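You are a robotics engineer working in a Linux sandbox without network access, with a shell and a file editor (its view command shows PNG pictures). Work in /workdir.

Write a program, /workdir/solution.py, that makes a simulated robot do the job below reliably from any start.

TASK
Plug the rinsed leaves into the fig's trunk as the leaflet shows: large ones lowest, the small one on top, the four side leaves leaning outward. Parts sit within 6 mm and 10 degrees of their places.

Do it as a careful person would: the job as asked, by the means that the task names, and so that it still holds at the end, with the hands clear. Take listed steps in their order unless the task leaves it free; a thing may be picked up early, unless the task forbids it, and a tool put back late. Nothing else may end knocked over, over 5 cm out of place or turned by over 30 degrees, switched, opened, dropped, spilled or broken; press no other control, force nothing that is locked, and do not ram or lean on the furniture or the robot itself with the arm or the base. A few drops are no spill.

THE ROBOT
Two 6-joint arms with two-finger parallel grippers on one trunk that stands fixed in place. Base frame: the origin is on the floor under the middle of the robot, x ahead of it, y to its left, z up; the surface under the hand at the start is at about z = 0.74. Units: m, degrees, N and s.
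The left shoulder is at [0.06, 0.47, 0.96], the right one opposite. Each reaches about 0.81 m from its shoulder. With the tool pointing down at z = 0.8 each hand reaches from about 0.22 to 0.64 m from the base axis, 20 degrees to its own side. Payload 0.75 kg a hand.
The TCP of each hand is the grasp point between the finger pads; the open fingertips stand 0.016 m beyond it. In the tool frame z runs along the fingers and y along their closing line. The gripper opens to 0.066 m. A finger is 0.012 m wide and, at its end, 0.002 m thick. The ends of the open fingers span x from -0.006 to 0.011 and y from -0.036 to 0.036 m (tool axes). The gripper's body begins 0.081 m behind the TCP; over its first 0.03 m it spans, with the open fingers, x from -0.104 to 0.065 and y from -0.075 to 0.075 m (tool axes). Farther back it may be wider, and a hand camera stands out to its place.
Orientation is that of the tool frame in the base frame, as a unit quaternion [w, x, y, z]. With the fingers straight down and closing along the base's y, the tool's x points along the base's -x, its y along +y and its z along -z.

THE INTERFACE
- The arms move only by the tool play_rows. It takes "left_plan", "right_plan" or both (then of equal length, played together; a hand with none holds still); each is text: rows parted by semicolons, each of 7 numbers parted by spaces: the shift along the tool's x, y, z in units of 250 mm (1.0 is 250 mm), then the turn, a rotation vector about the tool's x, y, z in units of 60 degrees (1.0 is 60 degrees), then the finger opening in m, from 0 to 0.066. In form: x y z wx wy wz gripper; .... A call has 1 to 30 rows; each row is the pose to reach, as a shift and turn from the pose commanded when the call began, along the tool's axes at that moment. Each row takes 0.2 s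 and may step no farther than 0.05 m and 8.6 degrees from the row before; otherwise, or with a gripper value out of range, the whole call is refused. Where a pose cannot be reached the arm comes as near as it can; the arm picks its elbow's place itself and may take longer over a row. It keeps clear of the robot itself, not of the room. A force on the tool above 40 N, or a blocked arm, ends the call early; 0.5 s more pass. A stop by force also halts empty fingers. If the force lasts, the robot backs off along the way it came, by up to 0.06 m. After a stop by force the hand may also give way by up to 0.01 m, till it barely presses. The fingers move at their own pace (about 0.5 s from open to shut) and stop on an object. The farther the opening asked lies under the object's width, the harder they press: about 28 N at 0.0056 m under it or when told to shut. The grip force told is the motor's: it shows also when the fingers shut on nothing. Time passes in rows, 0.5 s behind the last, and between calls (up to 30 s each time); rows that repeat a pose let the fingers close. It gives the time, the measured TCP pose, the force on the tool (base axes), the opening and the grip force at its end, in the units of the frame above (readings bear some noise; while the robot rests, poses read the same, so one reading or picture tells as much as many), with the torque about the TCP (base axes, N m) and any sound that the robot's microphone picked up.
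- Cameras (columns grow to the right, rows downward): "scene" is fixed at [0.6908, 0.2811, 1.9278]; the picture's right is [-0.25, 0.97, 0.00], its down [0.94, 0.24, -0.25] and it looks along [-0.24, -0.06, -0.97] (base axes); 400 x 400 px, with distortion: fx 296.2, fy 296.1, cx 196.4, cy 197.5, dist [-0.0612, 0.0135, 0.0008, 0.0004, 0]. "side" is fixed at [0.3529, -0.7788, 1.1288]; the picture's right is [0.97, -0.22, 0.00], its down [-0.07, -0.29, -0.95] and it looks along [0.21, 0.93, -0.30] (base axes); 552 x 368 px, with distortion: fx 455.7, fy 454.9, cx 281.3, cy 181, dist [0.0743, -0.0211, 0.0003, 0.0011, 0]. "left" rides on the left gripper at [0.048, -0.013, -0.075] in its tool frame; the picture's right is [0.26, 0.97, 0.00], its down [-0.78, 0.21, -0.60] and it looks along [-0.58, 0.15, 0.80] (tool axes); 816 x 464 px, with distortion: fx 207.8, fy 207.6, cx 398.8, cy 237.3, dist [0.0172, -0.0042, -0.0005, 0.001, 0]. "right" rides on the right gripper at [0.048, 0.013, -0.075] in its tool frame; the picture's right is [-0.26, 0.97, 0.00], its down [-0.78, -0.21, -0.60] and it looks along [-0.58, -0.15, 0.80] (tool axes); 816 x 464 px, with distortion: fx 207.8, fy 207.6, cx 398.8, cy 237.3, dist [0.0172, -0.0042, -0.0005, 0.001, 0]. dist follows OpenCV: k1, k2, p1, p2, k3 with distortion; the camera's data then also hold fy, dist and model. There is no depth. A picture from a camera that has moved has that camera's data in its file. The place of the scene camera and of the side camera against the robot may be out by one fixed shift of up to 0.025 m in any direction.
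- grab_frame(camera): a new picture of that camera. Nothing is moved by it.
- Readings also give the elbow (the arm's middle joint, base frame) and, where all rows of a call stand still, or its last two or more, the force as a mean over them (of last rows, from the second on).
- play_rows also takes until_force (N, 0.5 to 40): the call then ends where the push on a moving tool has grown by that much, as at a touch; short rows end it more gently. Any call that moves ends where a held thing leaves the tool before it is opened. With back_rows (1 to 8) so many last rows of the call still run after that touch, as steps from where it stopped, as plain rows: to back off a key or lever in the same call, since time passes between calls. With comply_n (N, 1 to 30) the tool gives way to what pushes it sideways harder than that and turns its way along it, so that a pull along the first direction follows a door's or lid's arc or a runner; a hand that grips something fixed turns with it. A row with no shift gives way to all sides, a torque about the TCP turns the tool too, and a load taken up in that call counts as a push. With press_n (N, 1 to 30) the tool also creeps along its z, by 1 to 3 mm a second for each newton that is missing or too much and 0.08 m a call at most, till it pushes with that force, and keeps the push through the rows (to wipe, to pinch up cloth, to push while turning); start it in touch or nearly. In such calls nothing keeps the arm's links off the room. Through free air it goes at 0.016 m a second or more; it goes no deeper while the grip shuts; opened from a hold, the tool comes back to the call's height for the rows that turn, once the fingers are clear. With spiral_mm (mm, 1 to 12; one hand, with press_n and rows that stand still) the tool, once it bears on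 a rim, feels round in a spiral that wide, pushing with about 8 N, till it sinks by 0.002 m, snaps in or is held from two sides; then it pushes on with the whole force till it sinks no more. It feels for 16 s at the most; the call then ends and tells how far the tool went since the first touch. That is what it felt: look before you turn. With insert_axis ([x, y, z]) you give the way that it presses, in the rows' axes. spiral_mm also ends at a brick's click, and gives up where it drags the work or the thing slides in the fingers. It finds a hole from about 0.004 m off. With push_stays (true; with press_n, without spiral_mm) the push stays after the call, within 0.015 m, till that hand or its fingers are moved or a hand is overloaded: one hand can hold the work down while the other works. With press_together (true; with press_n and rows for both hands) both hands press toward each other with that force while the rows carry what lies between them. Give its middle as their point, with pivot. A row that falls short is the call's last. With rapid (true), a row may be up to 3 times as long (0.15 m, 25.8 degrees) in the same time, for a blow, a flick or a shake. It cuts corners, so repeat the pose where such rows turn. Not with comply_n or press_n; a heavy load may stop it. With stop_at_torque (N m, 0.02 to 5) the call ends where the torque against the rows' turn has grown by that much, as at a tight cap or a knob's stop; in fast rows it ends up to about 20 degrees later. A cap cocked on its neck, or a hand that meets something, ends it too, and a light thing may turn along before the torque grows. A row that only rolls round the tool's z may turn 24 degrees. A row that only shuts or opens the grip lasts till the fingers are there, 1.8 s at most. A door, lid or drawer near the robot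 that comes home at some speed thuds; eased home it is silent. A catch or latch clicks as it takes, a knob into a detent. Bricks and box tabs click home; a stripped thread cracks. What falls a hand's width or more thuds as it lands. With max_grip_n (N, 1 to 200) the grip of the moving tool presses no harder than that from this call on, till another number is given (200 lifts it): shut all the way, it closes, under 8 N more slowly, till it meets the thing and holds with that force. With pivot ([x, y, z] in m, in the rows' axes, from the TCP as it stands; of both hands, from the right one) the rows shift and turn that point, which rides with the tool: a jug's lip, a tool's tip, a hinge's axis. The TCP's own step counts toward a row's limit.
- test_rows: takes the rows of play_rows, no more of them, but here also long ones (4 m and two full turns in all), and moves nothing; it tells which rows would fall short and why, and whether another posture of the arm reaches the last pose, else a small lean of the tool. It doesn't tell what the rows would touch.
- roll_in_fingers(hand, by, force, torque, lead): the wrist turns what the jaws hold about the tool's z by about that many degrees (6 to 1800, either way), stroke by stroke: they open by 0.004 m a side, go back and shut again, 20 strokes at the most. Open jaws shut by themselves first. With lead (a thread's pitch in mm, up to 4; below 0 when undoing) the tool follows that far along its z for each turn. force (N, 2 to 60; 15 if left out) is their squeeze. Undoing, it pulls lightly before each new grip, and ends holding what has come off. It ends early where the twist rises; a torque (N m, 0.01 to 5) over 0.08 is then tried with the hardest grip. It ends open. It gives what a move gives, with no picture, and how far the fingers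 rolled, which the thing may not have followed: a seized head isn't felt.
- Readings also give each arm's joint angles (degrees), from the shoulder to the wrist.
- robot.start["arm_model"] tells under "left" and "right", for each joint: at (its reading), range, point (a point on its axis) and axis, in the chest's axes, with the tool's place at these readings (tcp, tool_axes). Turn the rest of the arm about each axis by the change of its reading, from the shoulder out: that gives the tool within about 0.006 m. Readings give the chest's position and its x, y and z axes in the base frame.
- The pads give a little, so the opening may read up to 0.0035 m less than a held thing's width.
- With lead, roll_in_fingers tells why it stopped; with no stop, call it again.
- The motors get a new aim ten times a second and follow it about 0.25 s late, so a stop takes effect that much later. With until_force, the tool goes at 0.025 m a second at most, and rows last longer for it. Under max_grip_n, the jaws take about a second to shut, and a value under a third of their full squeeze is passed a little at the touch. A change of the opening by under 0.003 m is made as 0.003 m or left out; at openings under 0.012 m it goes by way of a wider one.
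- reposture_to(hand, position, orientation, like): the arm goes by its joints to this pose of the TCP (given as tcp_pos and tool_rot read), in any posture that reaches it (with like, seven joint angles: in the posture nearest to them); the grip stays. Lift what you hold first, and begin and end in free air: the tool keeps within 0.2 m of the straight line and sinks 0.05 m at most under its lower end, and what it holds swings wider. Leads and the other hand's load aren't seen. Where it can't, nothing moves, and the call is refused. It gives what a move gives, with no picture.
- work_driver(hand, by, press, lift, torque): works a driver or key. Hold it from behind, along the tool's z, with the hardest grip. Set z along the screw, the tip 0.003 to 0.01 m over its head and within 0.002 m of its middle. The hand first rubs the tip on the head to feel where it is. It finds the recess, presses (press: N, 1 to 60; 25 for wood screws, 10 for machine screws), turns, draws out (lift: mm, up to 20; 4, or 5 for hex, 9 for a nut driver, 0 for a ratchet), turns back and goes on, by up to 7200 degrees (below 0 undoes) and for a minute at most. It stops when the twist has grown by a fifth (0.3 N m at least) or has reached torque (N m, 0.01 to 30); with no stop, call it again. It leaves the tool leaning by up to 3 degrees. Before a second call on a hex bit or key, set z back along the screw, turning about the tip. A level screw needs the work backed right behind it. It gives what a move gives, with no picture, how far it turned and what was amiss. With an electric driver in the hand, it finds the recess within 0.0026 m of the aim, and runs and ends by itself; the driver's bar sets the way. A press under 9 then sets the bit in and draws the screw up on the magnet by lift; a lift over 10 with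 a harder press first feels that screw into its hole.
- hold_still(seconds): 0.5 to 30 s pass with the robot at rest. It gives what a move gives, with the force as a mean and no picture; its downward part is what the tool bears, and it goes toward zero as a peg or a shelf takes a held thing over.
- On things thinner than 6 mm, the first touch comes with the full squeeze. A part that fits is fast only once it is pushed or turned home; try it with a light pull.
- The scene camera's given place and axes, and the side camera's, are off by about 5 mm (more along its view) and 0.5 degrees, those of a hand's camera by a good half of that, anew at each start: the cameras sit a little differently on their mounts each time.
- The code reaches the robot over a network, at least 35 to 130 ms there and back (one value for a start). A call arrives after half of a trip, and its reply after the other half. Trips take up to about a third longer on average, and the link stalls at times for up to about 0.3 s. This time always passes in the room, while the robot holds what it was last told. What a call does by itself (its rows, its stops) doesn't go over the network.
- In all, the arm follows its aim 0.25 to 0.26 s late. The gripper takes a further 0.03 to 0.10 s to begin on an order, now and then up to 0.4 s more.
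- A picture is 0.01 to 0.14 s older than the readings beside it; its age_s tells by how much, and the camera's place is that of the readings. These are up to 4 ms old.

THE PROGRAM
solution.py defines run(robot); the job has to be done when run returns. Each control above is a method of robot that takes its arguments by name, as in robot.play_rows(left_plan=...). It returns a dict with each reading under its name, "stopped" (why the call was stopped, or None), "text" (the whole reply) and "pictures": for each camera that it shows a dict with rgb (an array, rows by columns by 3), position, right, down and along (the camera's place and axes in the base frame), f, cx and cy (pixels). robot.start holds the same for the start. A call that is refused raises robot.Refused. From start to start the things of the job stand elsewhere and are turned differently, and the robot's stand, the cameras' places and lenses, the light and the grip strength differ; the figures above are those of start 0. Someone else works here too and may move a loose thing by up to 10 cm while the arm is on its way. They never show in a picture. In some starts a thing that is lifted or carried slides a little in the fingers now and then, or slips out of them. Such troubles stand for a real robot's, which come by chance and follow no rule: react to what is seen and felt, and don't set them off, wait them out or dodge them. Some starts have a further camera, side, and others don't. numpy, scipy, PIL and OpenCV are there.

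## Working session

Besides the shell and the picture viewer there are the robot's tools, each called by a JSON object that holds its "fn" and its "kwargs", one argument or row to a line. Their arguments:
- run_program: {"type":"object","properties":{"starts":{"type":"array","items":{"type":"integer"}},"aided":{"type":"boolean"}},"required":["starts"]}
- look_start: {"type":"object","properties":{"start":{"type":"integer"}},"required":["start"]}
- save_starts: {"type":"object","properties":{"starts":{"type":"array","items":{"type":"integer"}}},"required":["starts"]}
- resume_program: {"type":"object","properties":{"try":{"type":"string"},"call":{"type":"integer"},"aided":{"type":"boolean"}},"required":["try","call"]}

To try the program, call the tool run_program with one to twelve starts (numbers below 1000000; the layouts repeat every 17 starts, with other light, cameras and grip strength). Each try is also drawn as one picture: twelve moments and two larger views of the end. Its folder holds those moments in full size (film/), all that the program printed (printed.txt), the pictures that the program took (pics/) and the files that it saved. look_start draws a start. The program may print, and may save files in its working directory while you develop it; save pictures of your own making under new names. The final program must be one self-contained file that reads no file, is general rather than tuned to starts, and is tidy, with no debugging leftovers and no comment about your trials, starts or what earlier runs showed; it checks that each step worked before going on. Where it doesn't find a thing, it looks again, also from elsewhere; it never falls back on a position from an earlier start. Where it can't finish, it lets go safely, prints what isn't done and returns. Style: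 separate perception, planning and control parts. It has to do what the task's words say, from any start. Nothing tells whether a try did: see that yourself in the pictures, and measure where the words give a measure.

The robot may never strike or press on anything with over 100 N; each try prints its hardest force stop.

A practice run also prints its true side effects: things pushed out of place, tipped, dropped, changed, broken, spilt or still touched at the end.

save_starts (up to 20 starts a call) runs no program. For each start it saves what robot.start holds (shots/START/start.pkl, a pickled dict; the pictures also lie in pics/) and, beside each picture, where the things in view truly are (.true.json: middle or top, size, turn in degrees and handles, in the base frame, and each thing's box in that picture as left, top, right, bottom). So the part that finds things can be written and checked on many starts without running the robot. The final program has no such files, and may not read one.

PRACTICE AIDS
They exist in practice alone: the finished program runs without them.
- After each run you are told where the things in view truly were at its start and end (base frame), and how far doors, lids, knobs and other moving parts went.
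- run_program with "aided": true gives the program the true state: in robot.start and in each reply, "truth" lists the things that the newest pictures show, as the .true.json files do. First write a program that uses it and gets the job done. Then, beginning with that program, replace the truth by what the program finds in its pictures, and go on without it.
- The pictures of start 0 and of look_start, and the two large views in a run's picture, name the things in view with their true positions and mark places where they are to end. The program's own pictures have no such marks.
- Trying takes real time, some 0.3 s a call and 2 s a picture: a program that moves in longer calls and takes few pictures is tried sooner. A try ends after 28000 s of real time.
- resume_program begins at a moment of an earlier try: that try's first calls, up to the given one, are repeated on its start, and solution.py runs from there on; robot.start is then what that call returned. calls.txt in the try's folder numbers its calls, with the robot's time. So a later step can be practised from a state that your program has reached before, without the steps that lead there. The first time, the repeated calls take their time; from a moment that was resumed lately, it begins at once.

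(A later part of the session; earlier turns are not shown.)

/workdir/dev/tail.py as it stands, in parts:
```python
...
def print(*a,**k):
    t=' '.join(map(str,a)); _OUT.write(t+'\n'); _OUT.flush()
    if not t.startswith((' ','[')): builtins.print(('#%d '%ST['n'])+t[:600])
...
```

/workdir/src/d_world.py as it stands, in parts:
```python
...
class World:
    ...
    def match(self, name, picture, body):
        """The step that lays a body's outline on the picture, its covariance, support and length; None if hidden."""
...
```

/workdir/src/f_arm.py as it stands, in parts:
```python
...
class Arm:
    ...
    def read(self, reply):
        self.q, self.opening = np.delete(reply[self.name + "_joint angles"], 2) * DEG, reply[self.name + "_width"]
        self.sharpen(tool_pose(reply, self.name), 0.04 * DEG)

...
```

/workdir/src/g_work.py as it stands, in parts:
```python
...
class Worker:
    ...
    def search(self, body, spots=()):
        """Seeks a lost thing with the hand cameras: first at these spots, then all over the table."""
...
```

{"fn": "run_program", "kwargs": {
  "starts": [87,88,89,90,91,92,93,94,95,96,97,98]
}}

```text
start 87: the program ran to its end; ended at 790 s after 545 calls; force stops 0; side effects: none; picture: runs/035_start87/film.png
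truly, at the start (base frame, m): potted fig trunk middle [0.595, -0.037, 0.829], turned -77.0 degrees; medium fig leaf middle [0.443, 0.304, 0.8], turned 9.0 degrees; small fig leaf middle [0.437, 0.197, 0.801], turned 9.0 degrees; large fig leaf middle [0.498, 0.1, 0.795], turned 9.0 degrees; large fig leaf middle [0.482, -0.195, 0.795], turned 19.0 degrees; medium fig leaf middle [0.496, -0.301, 0.8], turned 19.0 degrees; drying block middle [0.444, -0.264, 0.751], turned -71.0 degrees; drying block middle [0.423, 0.194, 0.751], turned -81.0 degrees
truly, at the end (base frame, m): potted fig trunk middle [0.596, -0.041, 0.829], turned -76.0 degrees; medium fig leaf middle [0.659, -0.026, 0.923], turned 14.0 degrees; small fig leaf middle [0.61, -0.039, 0.957], turned 14.0 degrees; large fig leaf middle [0.574, 0.042, 0.891], turned 104.0 degrees; large fig leaf middle [0.616, -0.125, 0.891], turned -76.0 degrees; medium fig leaf middle [0.532, -0.057, 0.923], turned -166.0 degrees; drying block middle [0.445, -0.264, 0.751], turned -71.0 degrees; drying block middle [0.422, 0.196, 0.751], turned -81.0 degrees
#240 undone [] back True [4. 0.] END calls 545 pics 240 t 789.7 real 1491 cpu 131

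start 88: the program ran to its end; ended at 836 s after 555 calls; force stops 0; side effects: none; picture: runs/035_start88/film.png
truly, at the start (base frame, m): potted fig trunk middle [0.611, -0.035, 0.829], turned -116.0 degrees; medium fig leaf middle [0.594, 0.34, 0.8], turned -31.0 degrees; small fig leaf middle [0.52, 0.262, 0.801], turned -31.0 degrees; large fig leaf middle [0.503, 0.15, 0.795], turned -31.0 degrees; large fig leaf middle [0.571, -0.225, 0.795], turned 24.0 degrees; medium fig leaf middle [0.596, -0.329, 0.8], turned 24.0 degrees; drying block middle [0.54, -0.297, 0.751], turned -66.0 degrees
truly, at the end (base frame, m): potted fig trunk middle [0.587, -0.03, 0.829], turned -125.0 degrees; medium fig leaf middle [0.533, 0.007, 0.923], turned 145.0 degrees; small fig leaf middle [0.575, -0.022, 0.957], turned 145.0 degrees; large fig leaf middle [0.635, 0.042, 0.891], turned 55.0 degrees; large fig leaf middle [0.537, -0.101, 0.891], turned -125.0 degrees; medium fig leaf middle [0.639, -0.07, 0.923], turned -35.0 degrees; drying block middle [0.509, 0.269, 0.751], turned -121.0 degrees; drying block middle [0.54, -0.297, 0.751], turned -65.0 degrees
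#248 undone [] back True [25.  9.] END calls 554 pics 248 t 836.4 real 1544 cpu 143

start 89: the program ran to its end; ended at 1167 s after 777 calls; force stops 0; side effects: none; picture: runs/035_start89/film.png
truly, at the start (base frame, m): potted fig trunk middle [0.605, -0.067, 0.829], turned -124.0 degrees; medium fig leaf middle [0.534, 0.294, 0.8], turned -10.0 degrees; small fig leaf middle [0.494, 0.194, 0.801], turned -10.0 degrees; large fig leaf middle [0.52, 0.083, 0.795], turned -10.0 degrees; large fig leaf middle [0.564, -0.269, 0.795], turned -28.0 degrees; medium fig leaf middle [0.496, -0.352, 0.8], turned -28.0 degrees; drying block middle [0.48, 0.196, 0.751], turned -100.0 degrees; drying block middle [0.488, -0.288, 0.751], turned -118.0 degrees
truly, at the end (base frame, m): potted fig trunk middle [0.581, -0.05, 0.829], turned -118.0 degrees; medium fig leaf middle [0.522, -0.021, 0.923], turned 152.0 degrees; small fig leaf middle [0.568, -0.044, 0.957], turned 152.0 degrees; large fig leaf middle [0.62, 0.027, 0.891], turned 62.0 degrees; large fig leaf middle [0.54, -0.126, 0.891], turned -118.0 degrees; medium fig leaf middle [0.64, -0.079, 0.923], turned -28.0 degrees; drying block middle [0.479, 0.198, 0.751], turned -100.0 degrees; drying block middle [0.488, -0.288, 0.751], turned -118.0 degrees
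#337 undone [] back True [31.  8.] END calls 777 pics 337 t 1166.5 real 1971 cpu 209

start 90: the program ran to its end; ended at 932 s after 617 calls; force stops 0; side effects: none; picture: runs/035_start90/film.png
truly, at the start (base frame, m): potted fig trunk middle [0.622, -0.096, 0.829], turned -90.0 degrees; medium fig leaf middle [0.449, 0.302, 0.8], turned 16.0 degrees; small fig leaf middle [0.456, 0.195, 0.801], turned 16.0 degrees; large fig leaf middle [0.527, 0.106, 0.795], turned 16.0 degrees; large fig leaf middle [0.495, -0.252, 0.795], turned -1.0 degrees; medium fig leaf middle [0.472, -0.357, 0.8], turned -1.0 degrees; drying block middle [0.442, 0.191, 0.751], turned -74.0 degrees; drying block middle [0.436, -0.304, 0.751], turned -91.0 degrees
truly, at the end (base frame, m): potted fig trunk middle [0.623, -0.103, 0.829], turned -89.0 degrees; medium fig leaf middle [0.689, -0.103, 0.923], turned 1.0 degrees; small fig leaf middle [0.638, -0.104, 0.957], turned 1.0 degrees; large fig leaf middle [0.621, -0.016, 0.891], turned 91.0 degrees; large fig leaf middle [0.625, -0.189, 0.891], turned -89.0 degrees; medium fig leaf middle [0.558, -0.102, 0.923], turned -179.0 degrees; drying block middle [0.441, 0.193, 0.751], turned -74.0 degrees; drying block middle [0.435, -0.304, 0.751], turned -90.0 degrees
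#15 Trying again: the left arm was stopped: stopped in row 11 (left hand): the held thing left the tool; the commanded pose is now the measured one.
#264 undone [] back True [6. 1.] END calls 617 pics 264 t 932.0 real 1602 cpu 153

start 91: the program ran to its end; ended at 766 s after 555 calls; force stops 0; side effects: none; picture: runs/035_start91/film.png
truly, at the start (base frame, m): potted fig trunk middle [0.582, -0.028, 0.829], turned -66.0 degrees; medium fig leaf middle [0.513, 0.351, 0.8], turned 18.0 degrees; small fig leaf middle [0.524, 0.244, 0.801], turned 18.0 degrees; large fig leaf middle [0.598, 0.158, 0.795], turned 18.0 degrees; large fig leaf middle [0.546, -0.189, 0.795], turned -27.0 degrees; medium fig leaf middle [0.479, -0.273, 0.8], turned -27.0 degrees; drying block middle [0.47, -0.209, 0.751], turned -117.0 degrees
truly, at the end (base frame, m): potted fig trunk middle [0.582, -0.032, 0.829], turned -67.0 degrees; medium fig leaf middle [0.642, -0.007, 0.923], turned 23.0 degrees; small fig leaf middle [0.596, -0.027, 0.957], turned 23.0 degrees; large fig leaf middle [0.547, 0.047, 0.891], turned 113.0 degrees; large fig leaf middle [0.616, -0.111, 0.891], turned -67.0 degrees; medium fig leaf middle [0.522, -0.058, 0.923], turned -157.0 degrees; drying block middle [0.469, -0.21, 0.751], turned -117.0 degrees; drying block middle [0.508, 0.241, 0.751], turned -72.0 degrees
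#246 undone [] back True [4. 0.] END calls 555 pics 246 t 765.6 real 1493 cpu 134

start 92: the program ran to its end; ended at 901 s after 596 calls; force stops 0; side effects: none; picture: runs/035_start92/film.png
truly, at the start (base frame, m): potted fig trunk middle [0.606, -0.098, 0.829], turned -114.0 degrees; medium fig leaf middle [0.52, 0.344, 0.8], turned 21.0 degrees; small fig leaf middle [0.536, 0.238, 0.801], turned 21.0 degrees; large fig leaf middle [0.615, 0.156, 0.795], turned 21.0 degrees; large fig leaf middle [0.58, -0.29, 0.795], turned -31.0 degrees; medium fig leaf middle [0.509, -0.37, 0.8], turned -31.0 degrees; drying block middle [0.503, -0.305, 0.751], turned -121.0 degrees
truly, at the end (base frame, m): potted fig trunk middle [0.582, -0.08, 0.829], turned -119.0 degrees; medium fig leaf middle [0.524, -0.05, 0.923], turned 151.0 degrees; small fig leaf middle [0.569, -0.073, 0.957], turned 151.0 degrees; large fig leaf middle [0.622, -0.003, 0.891], turned 61.0 degrees; large fig leaf middle [0.542, -0.156, 0.891], turned -119.0 degrees; medium fig leaf middle [0.639, -0.111, 0.923], turned -29.0 degrees; drying block middle [0.503, -0.306, 0.751], turned -121.0 degrees; drying block middle [0.521, 0.235, 0.751], turned -69.0 degrees
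#259 undone [] back True [31.  5.] END calls 596 pics 259 t 901.4 real 1666 cpu 161

start 93: the program ran to its end; ended at 886 s after 576 calls; force stops 0; side effects: none; picture: runs/035_start93/film.png
truly, at the start (base frame, m): potted fig trunk middle [0.62, -0.049, 0.829], turned -123.0 degrees; medium fig leaf middle [0.431, 0.319, 0.8], turned 5.0 degrees; small fig leaf middle [0.417, 0.212, 0.801], turned 5.0 degrees; large fig leaf middle [0.471, 0.112, 0.795], turned 5.0 degrees; large fig leaf middle [0.545, -0.227, 0.795], turned -26.0 degrees; medium fig leaf middle [0.48, -0.312, 0.8], turned -26.0 degrees; drying block middle [0.47, -0.248, 0.751], turned -116.0 degrees; drying block middle [0.403, 0.211, 0.751], turned -85.0 degrees
truly, at the end (base frame, m): potted fig trunk middle [0.62, -0.071, 0.829], turned -118.0 degrees; medium fig leaf middle [0.562, -0.041, 0.923], turned 152.0 degrees; small fig leaf middle [0.607, -0.065, 0.957], turned 152.0 degrees; large fig leaf middle [0.659, 0.006, 0.891], turned 62.0 degrees; large fig leaf middle [0.579, -0.147, 0.891], turned -118.0 degrees; medium fig leaf middle [0.678, -0.103, 0.923], turned -28.0 degrees; drying block middle [0.404, 0.211, 0.751], turned -85.0 degrees; drying block middle [0.469, -0.249, 0.751], turned -116.0 degrees
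#258 undone [] back True [23.  5.] END calls 576 pics 258 t 886.0 real 1620 cpu 145

start 94: the program ran to its end; ended at 851 s after 559 calls; force stops 0; side effects: none; picture: runs/035_start94/film.png
truly, at the start (base frame, m): potted fig trunk middle [0.604, -0.066, 0.829], turned -108.0 degrees; medium fig leaf middle [0.517, 0.358, 0.8], turned 31.0 degrees; small fig leaf middle [0.551, 0.256, 0.801], turned 31.0 degrees; large fig leaf middle [0.643, 0.188, 0.795], turned 31.0 degrees; large fig leaf middle [0.588, -0.317, 0.795], turned 36.0 degrees; medium fig leaf middle [0.632, -0.414, 0.8], turned 36.0 degrees; drying block middle [0.539, 0.248, 0.751], turned -59.0 degrees
truly, at the end (base frame, m): potted fig trunk middle [0.58, -0.058, 0.829], turned -113.0 degrees; medium fig leaf middle [0.52, -0.032, 0.923], turned 157.0 degrees; small fig leaf middle [0.567, -0.052, 0.957], turned 157.0 degrees; large fig leaf middle [0.612, 0.023, 0.891], turned 67.0 degrees; large fig leaf middle [0.548, -0.138, 0.891], turned -113.0 degrees; medium fig leaf middle [0.64, -0.085, 0.923], turned -23.0 degrees; drying block middle [0.537, 0.249, 0.751], turned -59.0 degrees
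#249 undone [] back True [25.  4.] END calls 559 pics 249 t 851.4 real 1546 cpu 132

start 95: the program ran to its end; ended at 853 s after 559 calls; force stops 0; side effects: none; picture: runs/035_start95/film.png
truly, at the start (base frame, m): potted fig trunk middle [0.602, -0.083, 0.829], turned -124.0 degrees; medium fig leaf middle [0.493, 0.327, 0.8], turned -14.0 degrees; small fig leaf middle [0.446, 0.23, 0.801], turned -14.0 degrees; large fig leaf middle [0.464, 0.118, 0.795], turned -14.0 degrees; large fig leaf middle [0.538, -0.266, 0.795], turned 7.0 degrees; medium fig leaf middle [0.53, -0.373, 0.8], turned 7.0 degrees; drying block middle [0.486, -0.325, 0.751], turned -83.0 degrees; drying block middle [0.432, 0.234, 0.751], turned -104.0 degrees
truly, at the end (base frame, m): potted fig trunk middle [0.577, -0.065, 0.829], turned -120.0 degrees; medium fig leaf middle [0.519, -0.034, 0.923], turned 150.0 degrees; small fig leaf middle [0.564, -0.058, 0.957], turned 150.0 degrees; large fig leaf middle [0.618, 0.011, 0.891], turned 60.0 degrees; large fig leaf middle [0.533, -0.139, 0.891], turned -120.0 degrees; medium fig leaf middle [0.634, -0.097, 0.923], turned -30.0 degrees; drying block middle [0.431, 0.235, 0.751], turned -104.0 degrees; drying block middle [0.486, -0.326, 0.751], turned -83.0 degrees
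#252 undone [] back True [32.  5.] END calls 559 pics 252 t 852.8 real 1544 cpu 147

start 96: the program ran to its end; ended at 790 s after 533 calls; force stops 0; side effects: none; picture: runs/035_start96/film.png
truly, at the start (base frame, m): potted fig trunk middle [0.583, -0.018, 0.829], turned -104.0 degrees; medium fig leaf middle [0.486, 0.242, 0.8], turned -27.0 degrees; small fig leaf middle [0.418, 0.159, 0.801], turned -27.0 degrees; large fig leaf middle [0.411, 0.045, 0.795], turned -27.0 degrees; large fig leaf middle [0.499, -0.191, 0.795], turned -11.0 degrees; medium fig leaf middle [0.458, -0.29, 0.8], turned -11.0 degrees; drying block middle [0.405, 0.165, 0.751], turned -117.0 degrees; drying block middle [0.432, -0.231, 0.751], turned -101.0 degrees
truly, at the end (base frame, m): potted fig trunk middle [0.577, -0.017, 0.829], turned -104.0 degrees; medium fig leaf middle [0.513, -0.001, 0.923], turned 166.0 degrees; small fig leaf middle [0.563, -0.013, 0.957], turned 166.0 degrees; large fig leaf middle [0.599, 0.067, 0.891], turned 76.0 degrees; large fig leaf middle [0.556, -0.1, 0.891], turned -104.0 degrees; medium fig leaf middle [0.641, -0.032, 0.923], turned -14.0 degrees; drying block middle [0.406, 0.165, 0.751], turned -117.0 degrees; drying block middle [0.431, -0.233, 0.751], turned -101.0 degrees
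#241 undone [] back True [5. 0.] END calls 533 pics 241 t 790.1 real 1481 cpu 135

start 97: the program ran to its end; ended at 721 s after 487 calls; force stops 0; side effects: none; picture: runs/035_start97/film.png
truly, at the start (base frame, m): potted fig trunk middle [0.628, -0.093, 0.829], turned -60.0 degrees; medium fig leaf middle [0.518, 0.262, 0.8], turned -6.0 degrees; small fig leaf middle [0.483, 0.16, 0.801], turned -6.0 degrees; large fig leaf middle [0.515, 0.051, 0.795], turned -6.0 degrees; large fig leaf middle [0.48, -0.251, 0.795], turned -33.0 degrees; medium fig leaf middle [0.405, -0.328, 0.8], turned -33.0 degrees; drying block middle [0.403, -0.263, 0.751], turned -123.0 degrees; drying block middle [0.469, 0.162, 0.751], turned -96.0 degrees
truly, at the end (base frame, m): potted fig trunk middle [0.624, -0.094, 0.829], turned -60.0 degrees; medium fig leaf middle [0.679, -0.059, 0.923], turned 30.0 degrees; small fig leaf middle [0.636, -0.086, 0.957], turned 30.0 degrees; large fig leaf middle [0.58, -0.019, 0.891], turned 121.0 degrees; large fig leaf middle [0.668, -0.168, 0.891], turned -60.0 degrees; medium fig leaf middle [0.568, -0.128, 0.923], turned -150.0 degrees; drying block middle [0.404, -0.261, 0.751], turned -123.0 degrees; drying block middle [0.467, 0.164, 0.751], turned -97.0 degrees
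#220 undone [] back True [5. 0.] END calls 487 pics 220 t 721.3 real 1337 cpu 118

start 98: the program ran to its end; ended at 762 s after 505 calls; force stops 0; side effects: none; picture: runs/035_start98/film.png
truly, at the start (base frame, m): potted fig trunk middle [0.642, -0.076, 0.829], turned -97.0 degrees; medium fig leaf middle [0.512, 0.307, 0.8], turned -7.0 degrees; small fig leaf middle [0.475, 0.206, 0.801], turned -7.0 degrees; large fig leaf middle [0.505, 0.096, 0.795], turned -7.0 degrees; large fig leaf middle [0.587, -0.256, 0.795], turned 10.0 degrees; medium fig leaf middle [0.584, -0.363, 0.8], turned 10.0 degrees; drying block middle [0.461, 0.208, 0.751], turned -97.0 degrees
truly, at the end (base frame, m): potted fig trunk middle [0.628, -0.091, 0.829], turned -96.0 degrees; medium fig leaf middle [0.693, -0.098, 0.923], turned -6.0 degrees; small fig leaf middle [0.642, -0.093, 0.957], turned -6.0 degrees; large fig leaf middle [0.635, -0.005, 0.891], turned 84.0 degrees; large fig leaf middle [0.62, -0.177, 0.891], turned -96.0 degrees; medium fig leaf middle [0.562, -0.086, 0.923], turned 174.0 degrees; drying block middle [0.459, 0.21, 0.751], turned -98.0 degrees; drying block middle [0.538, -0.32, 0.751], turned -80.0 degrees
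#62 Trying again: there is no free way for the right arm.
#224 undone [] back True [21.  0.] END calls 505 pics 224 t 761.8 real 1418 cpu 131
```

```bash
cd /workdir; grep -E "^\[|Trying|skim" runs/035_start89/trace.txt | grep -v survey | cut -c1-130; grep -n "no free way" -B8 -A3 runs/035_start98/trace.txt | cut -c1-160
```

```text
[c0 t0 r6 cpu2] set_up 
[c11 t17 r63 cpu14] plant large leaf of the long block
[c11 t17 r77 cpu24] carry_pot 
    skim [[0, 0, 0, 0, 0, 0, 0, 0, 0, 0, 0], [13, 15, 18, 21, 24, 27, 30, 32, 35, 38, -9]] [ 1.3 -2.  -0.4  3.9]
[c48 t87 r141 cpu26] draw large leaf of the long block
[c59 t105 r173 cpu28] hand_over large leaf of the long block
[c93 t147 r319 cpu35] hand_over large leaf of the long block
[c124 t184 r403 cpu40] line_up large leaf of the long block
[c132 t198 r435 cpu42] enter large leaf of the long block
[c145 t209 r471 cpu46] push_home large leaf of the long block
[c153 t220 r488 cpu47] plant large leaf of the short block
[c153 t220 r488 cpu47] draw large leaf of the short block
[c166 t240 r515 cpu50] hand_over large leaf of the short block
[c196 t281 r596 cpu59] hand_over large leaf of the short block
[c230 t324 r674 cpu65] line_up large leaf of the short block
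[c240 t348 r708 cpu67] enter large leaf of the short block
[c271 t380 r782 cpu76] push_home large leaf of the short block
[c279 t391 r802 cpu78] plant large leaf of the short block
[c297 t414 r828 cpu80] push_home large leaf of the short block
[c304 t423 r840 cpu81] plant medium leaf of the long block
[c304 t423 r840 cpu81] draw medium leaf of the long block
[c317 t442 r872 cpu84] hand_over medium leaf of the long block
[c355 t498 r977 cpu94] hand_over medium leaf of the long block
[c377 t528 r1033 cpu99] line_up medium leaf of the long block
[c387 t553 r1063 cpu100] enter medium leaf of the long block
[c400 t566 r1087 cpu103] push_home medium leaf of the long block
[c408 t577 r1099 cpu104] plant medium leaf of the short block
[c408 t577 r1099 cpu104] draw medium leaf of the short block
[c423 t603 r1129 cpu106] hand_over medium leaf of the short block
[c446 t633 r1182 cpu112] hand_over medium leaf of the short block
[c470 t662 r1238 cpu116] line_up medium leaf of the short block
[c478 t679 r1266 cpu118] enter medium leaf of the short block
[c514 t715 r1339 cpu124] push_home medium leaf of the short block
[c523 t733 r1367 cpu125] inspect 
[c531 t744 r1384 cpu127] plant medium leaf of the short block
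[c531 t744 r1384 cpu127] pick_up medium leaf of the short block
[c531 t744 r1384 cpu127] find_fallen medium leaf of the short block
[c558 t813 r1475 cpu157] plant medium leaf of the short block
[c558 t813 r1475 cpu157] hand_over medium leaf of the short block
[c585 t865 r1557 cpu165] hand_over medium leaf of the short block
[c616 t903 r1625 cpu171] line_up medium leaf of the short block
[c625 t923 r1656 cpu173] enter medium leaf of the short block
[c645 t944 r1694 cpu176] push_home medium leaf of the short block
[c653 t954 r1708 cpu177] plant small leaf of the long block
[c653 t954 r1708 cpu177] draw small leaf of the long block
[c665 t975 r1728 cpu179] hand_over small leaf of the long block
[c697 t1019 r1794 cpu185] hand_over small leaf of the long block
[c721 t1053 r1837 cpu191] line_up small leaf of the long block
[c730 t1075 r1864 cpu193] enter small leaf of the long block
[c748 t1093 r1896 cpu197] push_home small leaf of the long block
[c759 t1112 r1916 cpu199] put_pot_back 
[c759 t1112 r1917 cpu199] push_pot right
[c773 t1163 r1969 cpu209] inspect 
[c773 t1163 r1969 cpu209] leave 
[c773 t1163 r1969 cpu209] recover 
207-   #61 r sees short block: True n293 s0.87 m0 [-0.1  0.1 -0.1  0.   0.1  0. ]
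208-    grip r 0 -> 0.0069
209-    glide r [ 0.1  0.4 -0.6  0.1] F [ 3.  2. -6.]
210-   #62 r sees large leaf : True n100 s0.90 m1 [-1.1 -0.7 -0.4  0.  -0.1 -1.6]
211-   #62 r sees short block: True n216 s0.83 m2 [-0.3 -0.2 -1.6 -0.1 -0.2  0.1]
212-[c145 t224 r494 cpu46] hand_over large leaf of the short block
213- [c145 t224 r495 cpu46] travel right
214- [c145 t224 r495 cpu46] rest left
215:Trying again: there is no free way for the right arm.
216-[c147 t234 r520 cpu53] recover 
217- [c147 t234 r520 cpu53] withdraw left
218- [c147 t234 r520 cpu53] rest left
```

View /workdir/runs/035_start89/film.png

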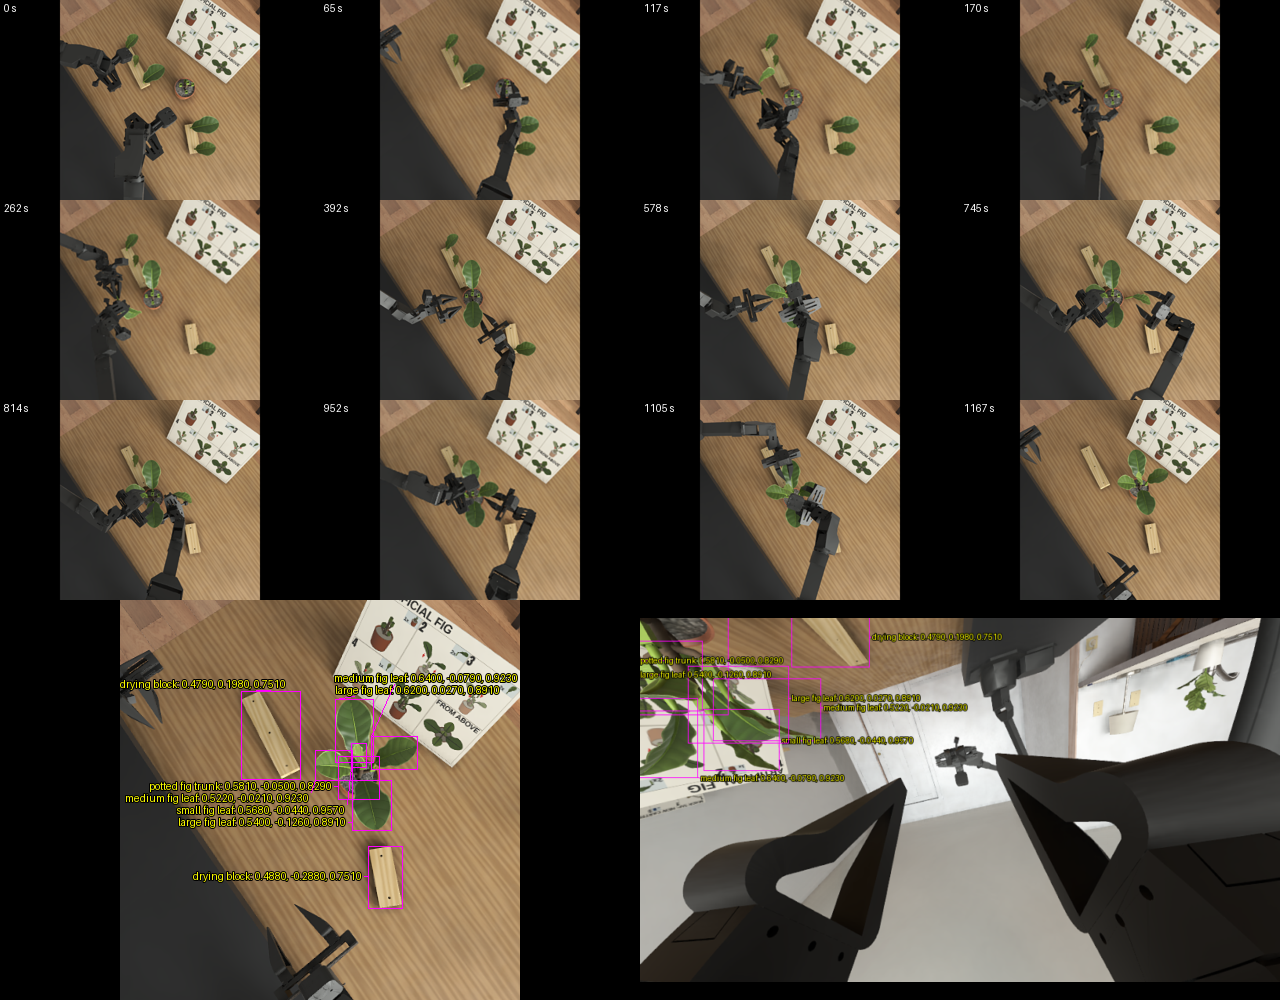

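```bash
cd /workdir && awk '/\[c470 .*line_up/,/\[c531 .*find_fallen/' runs/035_start89/trace.txt | cut -c1-150; echo ......; awk '/\[c240 .*enter/,/\[c304 .*plant/' runs/035_start89/trace.txt | grep -E "in seat|glide|^\[|grip|sees large" | cut -c1-150
```

```text
[c470 t662 r1238 cpu116] line_up medium leaf of the short block
 [c470 t662 r1238 cpu116] travel right
   #206 r sees pot: True n225 s0.96 m0 [-1.  -0.5  1.  -0.6 -0.2  0.4]
 [c472 t668 r1246 cpu116] check_hold medium leaf of the short block
   #207 r sees medium leaf: True n67 s0.98 m0 [ 0. -0.  0. -0. -0.  0.]
    glide r [ 0.2  1.6 -0.4  0.4] F [-3. -2.  2.]
   #208 r sees pot: True n209 s0.96 m0 [-0.3  0.4  0.   0.   0.1  0.1]
 [c475 t671 r1253 cpu117] check_hold medium leaf of the short block
   #209 r sees medium leaf: True n65 s0.98 m0 [ 0.  0.  0. -0.  0.  0.]
    glide r [0.5 1.5 0.1 0.7] F [ 3. -0.  1.]
 [c477 t673 r1258 cpu117] view left
 [c477 t673 r1258 cpu117] view left
 [c477 t673 r1258 cpu118] view left
[c478 t679 r1266 cpu118] enter medium leaf of the short block
   #210 r sees pot: True n211 s0.97 m0 [-0.5 -0.  -0.2 -0.   0.1 -0.1]
   #210 r sees medium leaf: True n64 s0.92 m0 [-0.   0.  -0.   0.  -0.  -0.1]
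   #211 l sees pot: True n286 s0.85 m1 [-2.6 -2.3  1.4  0.4  1.4  0.7]
   #211 l sees medium leaf: True n149 s0.83 m5 [ 1.2 -0.8 -0.4  0.4  0.4 -0.2]
    in seat [-1.1  2.6 25.   0.8  0.4 -0.2] tip [-1.2  2.9  7. ] pot tilt 0.0
    settle [0.3 2.3 2.4 0.8] x3 [ 1.1  1.1 -0.3  2. ]
   #212 r sees pot: True n215 s0.97 m0 [-0.1 -0.   0.3 -0.  -0.  -0. ]
   #212 r sees medium leaf: True n67 s0.86 m0 [ 0.  -0.   0.1  0.  -0.  -0. ]
   #213 l sees pot: True n289 s0.83 m2 [-0.   0.4 -0.2  0.2  0.2  0.1]
   #213 l sees medium leaf: True n147 s0.80 m0 [ 0.2 -0.2  0.  -0.  -0.1 -0.1]
    in seat [ 0.1  3.2 22.3 -1.4 -0.2 -0.7] tip [0.2 2.8 4.3] pot tilt 0.0
    settle [1.9 2.8 0.1 1.9] x3 [ 0.2  1.2 -0.4  2. ]
   #214 r sees pot: True n211 s0.97 m0 [-0.1  0.4 -0.2 -0.  -0.  -0. ]
   #214 r sees medium leaf: True n68 s0.87 m0 [-0.  0.  0. -0. -0. -0.]
   #215 l sees pot: True n288 s0.87 m0 [ 0.   0.2 -0.1  0.1  0.1  0.1]
   #215 l sees medium leaf: True n144 s0.84 m0 [ 0.2 -0.2  0.  -0.  -0.  -0.1]
    in seat [-0.5  2.8 22.1 -1.4 -0.9 -0.5] tip [-0.2  2.4  4.1] pot tilt 0.0
    settle [0.9 2.9 0.1 2. ] x4 [-0.7  0.2 -0.3  1.5]
   #216 r sees pot: True n221 s0.99 m0 [-0.  -0.1  0.1 -0.  -0.1 -0.1]
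   #216 r sees medium leaf: True n59 s0.91 m0 [-0.   0.   0.  -0.  -0.   0.1]
   #217 l sees pot: True n284 s0.86 m0 [-0.1 -0.   0.1  0.1  0.2  0.1]
   #217 l sees medium leaf: True n142 s0.86 m1 [ 0.4 -0.3 -0.3  0.1  0.2 -0.2]
    in seat [-0.5  1.8 16.8  0.3 -1.1  0.5] tip [-0.2  1.9 -1.2] pot tilt 0.0
   #218 r sees pot: True n210 s0.99 m0 [-0.3 -0.3 -0.  -0.   0.1  0.1]
   #218 r sees medium leaf: True n66 s0.94 m0 [-0.   0.   0.1  0.   0.   0.1]
   #219 l sees pot: True n288 s0.84 m0 [ 0.1 -0.   0.   0.   0.   0.1]
   #219 l sees medium leaf: True n142 s0.82 m0 [ 0.1 -0.1  0.   0.  -0.   0. ]
    in seat [ 0.8  4.4 22.3  0.8 -1.2  0.5] tip [1.2 4.7 4.3] pot tilt 0.0
    settle [3.1 3.9 0.  1.2] x1 [-0.1  0.6 -0.4  0.9]
   #220 r sees pot: True n217 s0.99 m0 [-0.   0.4  0.   0.  -0.   0.1]
   #220 r sees medium leaf: True n69 s0.94 m0 [-0.  0.  0.  0. -0. -0.]
   #221 l sees pot: True n285 s0.82 m0 [ 0.1 -0.   0.   0.   0.   0. ]
   #221 l sees medium leaf: True n145 s0.86 m0 [ 0.1  0.   0.  -0.1 -0.  -0. ]
    in seat [-0.5  1.6 22.  -0.1 -0.8  0.3] tip [-0.2  1.5  4. ] pot tilt 0.0
    settle [0.6 2.5 0.1 0.8] x2 [ 0.1  0.7 -0.2  1. ]
   #222 r sees pot: True n226 s0.98 m0 [-0.4  0.   0.2 -0.   0.  -0. ]
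   #222 r sees medium leaf: True n66 s0.86 m0 [-0.  0. -0. -0. -0. -0.]
   #223 l sees pot: True n290 s0.85 m0 [ 0. -0.  0. -0.  0.  0.]
   #223 l sees medium leaf: True n143 s0.86 m0 [ 0.1 -0.1 -0.  -0.   0.  -0.1]
    in seat [-0.4  1.7 22.  -0.3 -0.5 -0.7] tip [-0.3  1.6  4. ] pot tilt 0.0
    settle [0.8 2.5 0.  1. ] x4 [0.1 1.1 0.  1.8]
   #224 r sees pot: True n257 s0.99 m0 [ 0.7 -0.3 -0.1 -0.1 -0.2 -0. ]
   #224 r sees medium leaf: True n52 s0.82 m0 [-0.   0.   0.   0.1 -0.  -0.1]
   #225 l sees pot: True n286 s0.85 m0 [-0.2  0.  -0.   0.   0.1 -0. ]
   #225 l sees medium leaf: True n139 s0.86 m0 [ 0.1 -0.  -0.1  0.1  0.2  0. ]
    in seat [-0.6  1.3 15.6 -1.6 -0.4 -1. ] tip [-0.4  0.8 -2.4] pot tilt 0.1
[c514 t715 r1339 cpu124] push_home medium leaf of the short block
    glide r [ 3.5  1.9 19.9  1.9] F [-6. -4. 11.]
    glide r [ 4.1  2.  24.9  2.6] F [ 5.  1. 15.]
    glide r [ 4.7  2.5 30.4  3. ] F [-3. -3. 18.]
    glide r [-0.3 -0.2  0.7  0.1] F [ 2.  1. -1.]
 [c518 t727 r1356 cpu124] let_go right
    grip r 0.016 -> 0.0164
    glide r [-0.7 -0.8 -0.3  0.1] F [10.  6. -3.]
    glide r [ 0.9 -0.3  2.3  0.3] F [-6. -2.  1.]
   #226 r sees pot: True n239 s0.93 m0 [ 0.1 -0.5 -0.1  0.  -0.1  0.2]
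   #226 r sees medium leaf: False n110 s0.22 m3 [ 0.  -0.2  4.1  3.1 -0.2 -0.1]
   #227 l sees pot: True n274 s0.86 m0 [-0.3  0.1  0.1 -0.   0.  -0. ]
   #227 l sees medium leaf: False n133 s0.07 m1 [ 0.  -0.1  1.3  2.1  1.2 -1.4]
[c523 t733 r1367 cpu125] inspect 
 [c523 t733 r1367 cpu125] view right
   #228 r sees pot: True n208 s0.92 m0 [0.9 0.8 0.8 0.2 0.1 0.1]
   #228 r sees medium leaf: False n113 s0.13 m1 [ 0.2  0.2 -1.1 -2.1  2.   0. ]
 [c525 t736 r1373 cpu126] view left
   #229 l sees pot: True n212 s0.91 m0 [-1.9 -1.1 -0.3 -0.1  0.6 -0.1]
   #229 l sees medium leaf: False n120 s0.11 m1 [-0.  -0.   0.2  2.3 -1.5 -0.1]
 [c527 t741 r1378 cpu126] view right
   #230 r sees pot: True n237 s0.87 m0 [-1.3  0.1 -0.6 -0.1  0.   0.1]
   #230 r sees medium leaf: False n90 s0.15 m12 [ 0.1  0.  -5.2  0.2  8.9 -0.3]
   #231 s sees medium leaf: False n63 s0.28 m1 [ 0.2 -0.2 -0.3  2.  -0.3 -0.9]
[c530 t744 r1383 cpu127] survey 
   #232 s sees pot: True n252 s0.81 m0 [-0.2 -0.1  0.2 -0.1  0.1  0.2]
   #232 s sees long block: True n115 s0.89 m1 [-0.2  0.1  0.1  0.   0.   0. ]
   #232 s sees short block: True n54 s0.91 m0 [ 0.  -0.  -0.1  0.  -0.  -0. ]
[c531 t744 r1384 cpu127] plant medium leaf of the short block
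[c531 t744 r1384 cpu127] pick_up medium leaf of the short block
[c531 t744 r1384 cpu127] find_fallen medium leaf of the short block
......
[c240 t348 r708 cpu67] enter large leaf of the short block
   #102 r sees large leaf : True n75 s0.97 m0 [-0.2 -0.1  0.1 -0.1  0.  -0. ]
   #103 l sees large leaf : False n115 s0.30 m2 [-0.7 -0.3  0.2  0.2 -0.7 -0. ]
    in seat [-3.7 -0.4 25.6  0.2  0.8  0. ] tip [-4.  -0.4  7.6] pot tilt 0.1
   #104 r sees large leaf : True n80 s0.95 m0 [-0.2 -0.1  0.  -0.1  0.1 -0. ]
   #105 l sees large leaf : False n111 s0.27 m2 [-0.5 -0.2  0.2  0.3 -0.8  0. ]
    in seat [-3.  -0.3 22.4  0.9 -0.2 -0.5] tip [-2.9 -0.   4.4] pot tilt 0.1
   #106 r sees large leaf : True n73 s0.95 m0 [-0.3 -0.1  0.  -0.1  0.1 -0. ]
   #107 l sees large leaf : False n110 s0.26 m1 [-0.  -0.1  0.1  0.3 -0.8  0.1]
    in seat [-2.7  0.2 23.   0.3  0.2 -1.2] tip [-2.8  0.3  5. ] pot tilt 0.1
   #108 r sees large leaf : True n68 s0.92 m0 [-0.3 -0.1 -0.1 -0.2  0.3 -0. ]
   #109 l sees large leaf : False n117 s0.26 m1 [-0.4 -0.2  0.1  0.5 -0.8  0.4]
    in seat [-1.3 -0.7 17.6  0.6  0.5 -1.1] tip [-1.4 -0.5 -0.4] pot tilt 0.1
   #110 r sees large leaf : True n75 s0.96 m0 [-0.3 -0.1  0.1 -0.2  0.3 -0.1]
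   #111 l sees large leaf : True n117 s0.42 m7 [-0.5 -0.3  0.  -1.1  3.6 -0.6]
    in seat [-3.4 -0.4 21.2 -0.8  4.6 -1.9] tip [-4.8 -0.6  3.3] pot tilt 0.1
   #112 r sees large leaf : True n77 s0.94 m0 [-0.1 -0.  -0.   0.  -0.   0. ]
   #113 l sees large leaf : True n112 s0.46 m1 [-0.4 -0.1  0.1 -0.   0.1 -0. ]
    in seat [-0.8  0.5 21.8 -1.   1.3 -0.8] tip [-1.2  0.2  3.8] pot tilt 0.1
   #114 r sees large leaf : True n73 s0.94 m0 [-0. -0. -0. -0. -0. -0.]
   #115 l sees large leaf : False n103 s0.38 m0 [-0.1  0.   0.1 -0.   0.   0. ]
    in seat [-0.9  0.6 22.1 -0.4  1.6 -0.7] tip [-1.4  0.4  4.1] pot tilt 0.1
   #116 r sees large leaf : True n58 s0.92 m0 [-0.  -0.   0.1  0.   0.   0.2]
   #117 l sees large leaf : True n123 s0.41 m0 [ 0.   0.1 -0.1 -0.3  0.3 -0.2]
    in seat [-0.3  0.  13.1 -0.6 -1.4 -0. ] tip [ 0.1 -0.2 -4.9] pot tilt 0.1
[c271 t380 r782 cpu76] push_home large leaf of the short block
    glide r [ 0.4 -0.3  3.1  0.6] F [-6. -6.  6.]
    glide r [-0.1  0.   0.1  0. ] F [-2. -2.  0.]
    grip r 0.016 -> 0.0164
    glide r [-0.2 -1.1 -1.3  0.1] F [ 5.  3. -5.]
    glide r [ 0.3 -1.   0.9  0.3] F [ 5.  3. -5.]
   #118 r sees large leaf : True n76 s0.86 m0 [-0.  -0.2 -1.  -0.5  0.  -0.9]
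   #119 l sees large leaf : True n162 s0.85 WIDE(0.53) m5 [ 1.   2.1 -3.3  7.2  0.6  3.1]
[c278 t391 r800 cpu77] survey 
[c279 t391 r802 cpu78] plant large leaf of the short block
    glide r [-1.1  1.   1.1  0.2] F [-4. -3.  2.]
    glide r [-1.3  1.3  0.1  0.3] F [-5. -2.  3.]
    glide r [-1.3 -0.4  0.6  0.3] F [-4. -3.  4.]
    grip r 0 -> 0.0055
[c297 t414 r828 cpu80] push_home large leaf of the short block
    glide r [ 0.5 -0.  -1.1  0.3] F [3. 2. 2.]
    glide r [-0.  -0.   0.2  0.1] F [-1.  0. -1.]
    grip r 0.016 -> 0.0164
    glide r [ 1.3  0.9 -1.1  0.4] F [ 4.  2. -6.]
    glide r [ 0.7 -1.1 -1.6  0.4] F [ 4.  3. -4.]
   #127 r sees large leaf : True n78 s0.80 m0 [-0.1  0.2 -0.8 -0.1 -0.2  0.4]
[c303 t423 r838 cpu80] survey 
[c304 t423 r840 cpu81] plant medium leaf of the long block
```

```bash
cd /workdir && python3 - <<'E'
import glob,re,numpy as np
R=[]
for f in sorted(glob.glob('runs/03[0345]_start*/trace.txt')+glob.glob('runs/02[45]_start*/trace.txt')):
    tr=open(f).read().split('\n')
    for i,l in enumerate(tr):
        if re.match(r'\[.*push_home',l) and 'in seat' in tr[i-1]:
            tip=[float(x) for x in re.search(r'tip \[(.*?)\]',tr[i-1]).group(1).split()]
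            g=[]; k=i+1
            while 'glide' in tr[k]: g.append(float(re.search(r'\[(.*?)\]',tr[k]).group(1).split()[2])); k+=1
            j=max(j for j in range(i) if re.match(r'\[.*enter',tr[j]))
            n=sum('in seat' in x for x in tr[j:i]); calls=int(re.match(r'\[c(\d+)',l).group(1))-int(re.match(r'\[c(\d+)',tr[j]).group(1))
            if len(g)>1: R.append((round(g[-2]-(3,8,14)[len(g)-2],1),len(g)-1,tip,n,calls,f[5:16],l.split('push_home ')[1][:6]))
print(len(R)); print('rest',np.percentile([r[0] for r in R],[0,5,50,95,99,100]),'pushes',np.bincount([r[1] for r in R]))
print('tip z',np.percentile([r[2][2] for r in R],[0,5,50,90,95,99,100]),'calls',np.percentile([r[4] for r in R],[50,90,99,100]))
for r in sorted(R)[::-1][:12]: print(r)
print()
for r in sorted(R,key=lambda r:-r[2][2])[:12]: print(r)
print()
for r in sorted(R,key=lambda r:-r[4])[:8]: print(r)
E
```

```text
Traceback (most recent call last):
  File "<stdin>", line 12, in <module>
IndexError: tuple index out of range
```

```bash
cd /workdir && cat > tmp/s11.py <<'E'
import glob,re,sys,numpy as np
R=[]
for f in sorted(sum([glob.glob('/workdir/runs/%s_start*/trace.txt'%a) for a in sys.argv[1:]],[])):
    tr=open(f).read().split('\n')
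    for i,l in enumerate(tr):
        if re.match(r'\[.*push_home',l) and 'in seat' in tr[i-1]:
            tip=[float(x) for x in re.search(r'tip \[(.*?)\]',tr[i-1]).group(1).split()]
            g=[]; k=i+1
            while 'glide' in tr[k]: g.append(float(re.search(r'\[(.*?)\]',tr[k]).group(1).split()[2])); k+=1
            j=max(j for j in range(i) if re.match(r'\[.*enter',tr[j]))
            n=sum('in seat' in x for x in tr[j:i]); calls=int(re.match(r'\[c(\d+)',l).group(1))-int(re.match(r'\[c(\d+)',tr[j]).group(1))
            if 1<len(g)<5: R.append((round(g[-2]-(3,8,14)[len(g)-2],1),len(g)-1,tip,n,calls,f[14:25],l.split('push_home ')[1][:6]))
print(len(R)); print('rest',np.percentile([r[0] for r in R],[0,5,50,95,99,100]),'pushes',np.bincount([r[1] for r in R]))
print('tip z',np.percentile([r[2][2] for r in R],[0,5,50,90,95,99,100]),'calls',np.percentile([r[4] for r in R],[50,90,99,100]))
for r in sorted(R)[::-1][:12]: print(r)
print()
for r in sorted(R,key=lambda r:-r[2][2])[:12]: print(r)
print()
for r in sorted(R,key=lambda r:-r[4])[:8]: print(r)
E
python3 tmp/s11.py 03[0345]
```

```text
210
rest [-2.    -1.3   -0.4    1.055  2.091 16.4  ] pushes [  0 189  13   8]
tip z [-9.6   -8.255 -5.    -2.1   -1.9   -1.7   -1.6  ] calls [14.   22.   50.82 57.  ]
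(16.4, 3, [-0.4, 0.8, -2.4], 8, 36, '035_start89', 'medium')
(5.3, 3, [-0.7, 0.4, -3.0], 4, 15, '033_start74', 'medium')
(2.1, 3, [-0.3, 0.1, -6.6], 4, 15, '035_start90', 'medium')
(2.0, 3, [0.2, 0.7, -1.8], 4, 19, '033_start81', 'large ')
(2.0, 3, [-0.2, -0.1, -6.0], 4, 16, '034_start81', 'medium')
(1.5, 3, [-0.7, -0.2, -7.0], 4, 16, '030_start52', 'medium')
(1.2, 1, [0.4, 0.0, -6.1], 8, 32, '035_start87', 'medium')
(1.2, 1, [0.1, 0.1, -6.9], 4, 15, '033_start80', 'medium')
(1.2, 1, [-0.4, -0.0, -2.0], 4, 17, '035_start91', 'large ')
(1.1, 1, [-0.1, 0.1, -7.5], 4, 16, '030_start55', 'medium')
(1.1, 1, [-0.3, -0.0, -6.6], 2, 5, '035_start88', 'medium')
(1.0, 1, [-0.1, -0.9, -2.0], 4, 16, '030_start55', 'large ')

(0.6, 1, [0.4, 1.5, -1.6], 4, 15, '034_start74', 'large ')
(0.0, 1, [-0.6, -0.3, -1.6], 12, 55, '035_start90', 'large ')
(0.9, 2, [0.4, 0.5, -1.7], 8, 43, '030_start52', 'large ')
(-0.7, 1, [0.5, 2.0, -1.7], 2, 5, '033_start76', 'medium')
(-0.8, 2, [1.0, 0.2, -1.7], 4, 17, '033_start78', 'large ')
(-1.1, 1, [1.0, 0.3, -1.7], 4, 20, '035_start93', 'small ')
(-0.4, 1, [0.8, -0.7, -1.8], 8, 35, '030_start53', 'medium')
(2.0, 3, [0.2, 0.7, -1.8], 4, 19, '033_start81', 'large ')
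(0.4, 1, [0.6, 1.4, -1.8], 4, 16, '034_start84', 'medium')
(-0.8, 3, [-1.0, -0.8, -1.9], 12, 57, '030_start49', 'large ')
(0.8, 1, [1.1, -0.7, -1.9], 4, 14, '030_start50', 'large ')
(-0.2, 1, [-0.5, -1.1, -1.9], 4, 17, '030_start57', 'large ')

(-0.8, 3, [-1.0, -0.8, -1.9], 12, 57, '030_start49', 'large ')
(0.0, 1, [-0.6, -0.3, -1.6], 12, 55, '035_start90', 'large ')
(0.4, 1, [-0.1, -0.3, -2.0], 12, 51, '030_start53', 'large ')
(-0.2, 1, [0.5, 0.2, -4.1], 8, 49, '033_start76', 'small ')
(0.0, 1, [-0.2, -0.2, -7.0], 12, 48, '035_start91', 'medium')
(0.9, 2, [0.4, 0.5, -1.7], 8, 43, '030_start52', 'large ')
(16.4, 3, [-0.4, 0.8, -2.4], 8, 36, '035_start89', 'medium')
(-0.4, 1, [0.8, -0.7, -1.8], 8, 35, '030_start53', 'medium')
```

```bash
cd /workdir && python3 - <<'E'
import glob,re
for f in sorted(glob.glob('runs/03[0345]_start*/trace.txt')):
    tr=open(f).read().split('\n')
    for i,l in enumerate(tr):
        if re.match(r'\[.*push_home',l):
            g=[]; k=i+1
            while 'glide' in tr[k]: g.append(float(re.search(r'\[(.*?)\]',tr[k]).group(1).split()[2])); k+=1
            if len(g)>2: print(f[5:16],l.split('push_home ')[1][:6],[round(a-b,1) for a,b in zip(g[:-1],(3,8,14))],tr[i-1][-45:])
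E
awk '/push_home medium/{c++} c>=1' runs/033_start74/trace.txt | grep -m3 -A14 "push_home medium" | cut -c1-140 | head -50
```

```text
030_start49 large  [15.3, 1.4, -0.8]   1.2 -2. ] tip [-1.  -0.8 -1.9] pot tilt 0.3
030_start50 small  [1.7, -0.5]   0.2 -0.7] tip [-0.3  0.3 -3. ] pot tilt 0.2
030_start52 large  [3.1, 0.9]   0.4  2. ] tip [ 0.4  0.5 -1.7] pot tilt 0.1
030_start52 medium [1.2, 1.7, 1.5]  -1.1  0.5] tip [-0.7 -0.2 -7. ] pot tilt 0.2
030_start52 small  [6.6, -0.9]   1.2  0.5] tip [-0.8 -0.6 -4.4] pot tilt 0.1
030_start55 medium [1.3, -0.1]   1.3 -0.3] tip [-0.2 -0.4 -4.6] pot tilt 0.2
030_start56 medium [1.4, 1.3, 0.9]   0.8 -2.6] tip [ 0.2 -0.2 -3.3] pot tilt 0.2
030_start57 small  [1.2, -0.8]   0.3  0.7] tip [ 0.5 -0.6 -2.7] pot tilt 0.4
033_start74 medium [14.6, 6.8, 5.3]  -0.9 -1.4] tip [-0.7  0.4 -3. ] pot tilt 0.1
033_start77 small  [14.7, -0.5]  -0.8  0.7] tip [-0.3  1.2 -2.8] pot tilt 0.1
033_start78 large  [1.9, -0.8]   0.5 -0.9] tip [ 1.   0.2 -1.7] pot tilt 0.1
033_start81 large  [2.1, 1.9, 2.0]   1.5  2.2] tip [ 0.2  0.7 -1.8] pot tilt 0.1
033_start84 medium [9.4, -0.1]  -0.2  1.3] tip [ 0.2  0.9 -2.7] pot tilt 0.1
033_start85 medium [15.1, -0.7]   0.2  0.4] tip [-0.5 -0.7 -3. ] pot tilt 0.1
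034_start81 medium [2.6, -0.9]   1.  -0. ] tip [ 0.3  0.3 -5. ] pot tilt 0.1
034_start81 medium [1.4, 1.6, 2.0]   0.7 -0.5] tip [-0.2 -0.1 -6. ] pot tilt 0.2
034_start81 small  [9.7, -0.2]   0.4 -0.2] tip [-0.4 -0.5 -2.5] pot tilt 0.0
035_start89 medium [16.9, 16.9, 16.4]  -0.4 -1. ] tip [-0.4  0.8 -2.4] pot tilt 0.1
035_start90 medium [2.1, 2.0, 2.1]   1.3 -0.8] tip [-0.3  0.1 -6.6] pot tilt 0.2
035_start94 small  [5.2, -0.8]  -1.1  0.3] tip [-1.   1.1 -2.6] pot tilt 0.1
035_start96 large  [1.5, -1.0]  -1.  -1. ] tip [ 0.7  0.4 -1.9] pot tilt 0.1
[c315 t465 r656 cpu74] push_home medium leaf of the long block
    glide l [0.7 0.2 2.7 0.6] F [2. 1. 5.]
    glide l [-0.   0.2  0.   0.2] F [ 5. -3. -1.]
 [c317 t469 r659 cpu74] let_go left
    grip l 0.016 -> 0.0163
    glide l [ 0.2  0.4 -5.9  0.5] F [10. -4. -5.]
    glide l [-0.3 -0.7 -3.9  0.6] F [ 9. -3. -5.]
   #150 l sees pot: True n301 s0.89 m0 [0.2 0.2 0.  0.  0.  0.2]
   #150 l sees medium leaf: True n69 s0.93 m2 [ 0.3 -0.3 -0.1 -1.2  2.6  0.7]
   #151 r sees pot: True n359 s0.92 m0 [-0.4  0.1  0.2  0.   0.1 -0.1]
   #151 r sees medium leaf: True n106 s0.89 m1 [ 0.2  0.  -0.1  0.6  0.3 -0. ]
[c322 t475 r666 cpu74] survey 
   #152 s sees pot: True n206 s0.80 m0 [ 0.2  0.5  0.1  0.1 -0.   0.2]
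   #152 s sees long block: True n121 s0.85 m0 [-0.1 -0.1  0.3 -0.  -0.  -0. ]
   #152 s sees short block: True n94 s0.74 m0 [-0. -0.  0. -0.  0.  0.]
--
[c419 t611 r848 cpu94] push_home medium leaf of the short block
    glide r [ 1.2  2.  17.6  2. ] F [-8. -5. 12.]
    glide r [ 0.2  2.8 14.8  1.5] F [-6. -4. 11.]
    glide r [ 1.2  2.6 19.3  2.1] F [-6. -5. 14.]
    glide r [0.1 0.4 0.4 0.1] F [-6. -4.  1.]
 [c423 t622 r860 cpu94] let_go right
    grip r 0.016 -> 0.0163
    glide r [ 0.3  0.7 -2.8  0.2] F [ 7.  3. -5.]
    glide r [-0.2 -1.  -2.   0.5] F [ 6.  2. -5.]
   #198 r sees pot: True n230 s0.97 m2 [-1.2  0.   0.2 -0.1  0.7  1.2]
   #198 r sees medium leaf: True n75 s0.89 m1 [ 0.2 -0.1 -0.4  0.   2.5  0.6]
   #199 l sees pot: True n307 s0.90 m1 [ 0.3  0.5  0.1  0.1 -0.4 -0.2]
   #199 l sees medium leaf: True n178 s0.67 m0 [ 0.3 -0.1 -0.2 -0.2  0.1 -0.6]
[c428 t628 r868 cpu95] survey 
   #200 s sees pot: True n271 s0.79 m0 [ 0.1  0.3  0.2  0.1 -0.1  0. ]
```

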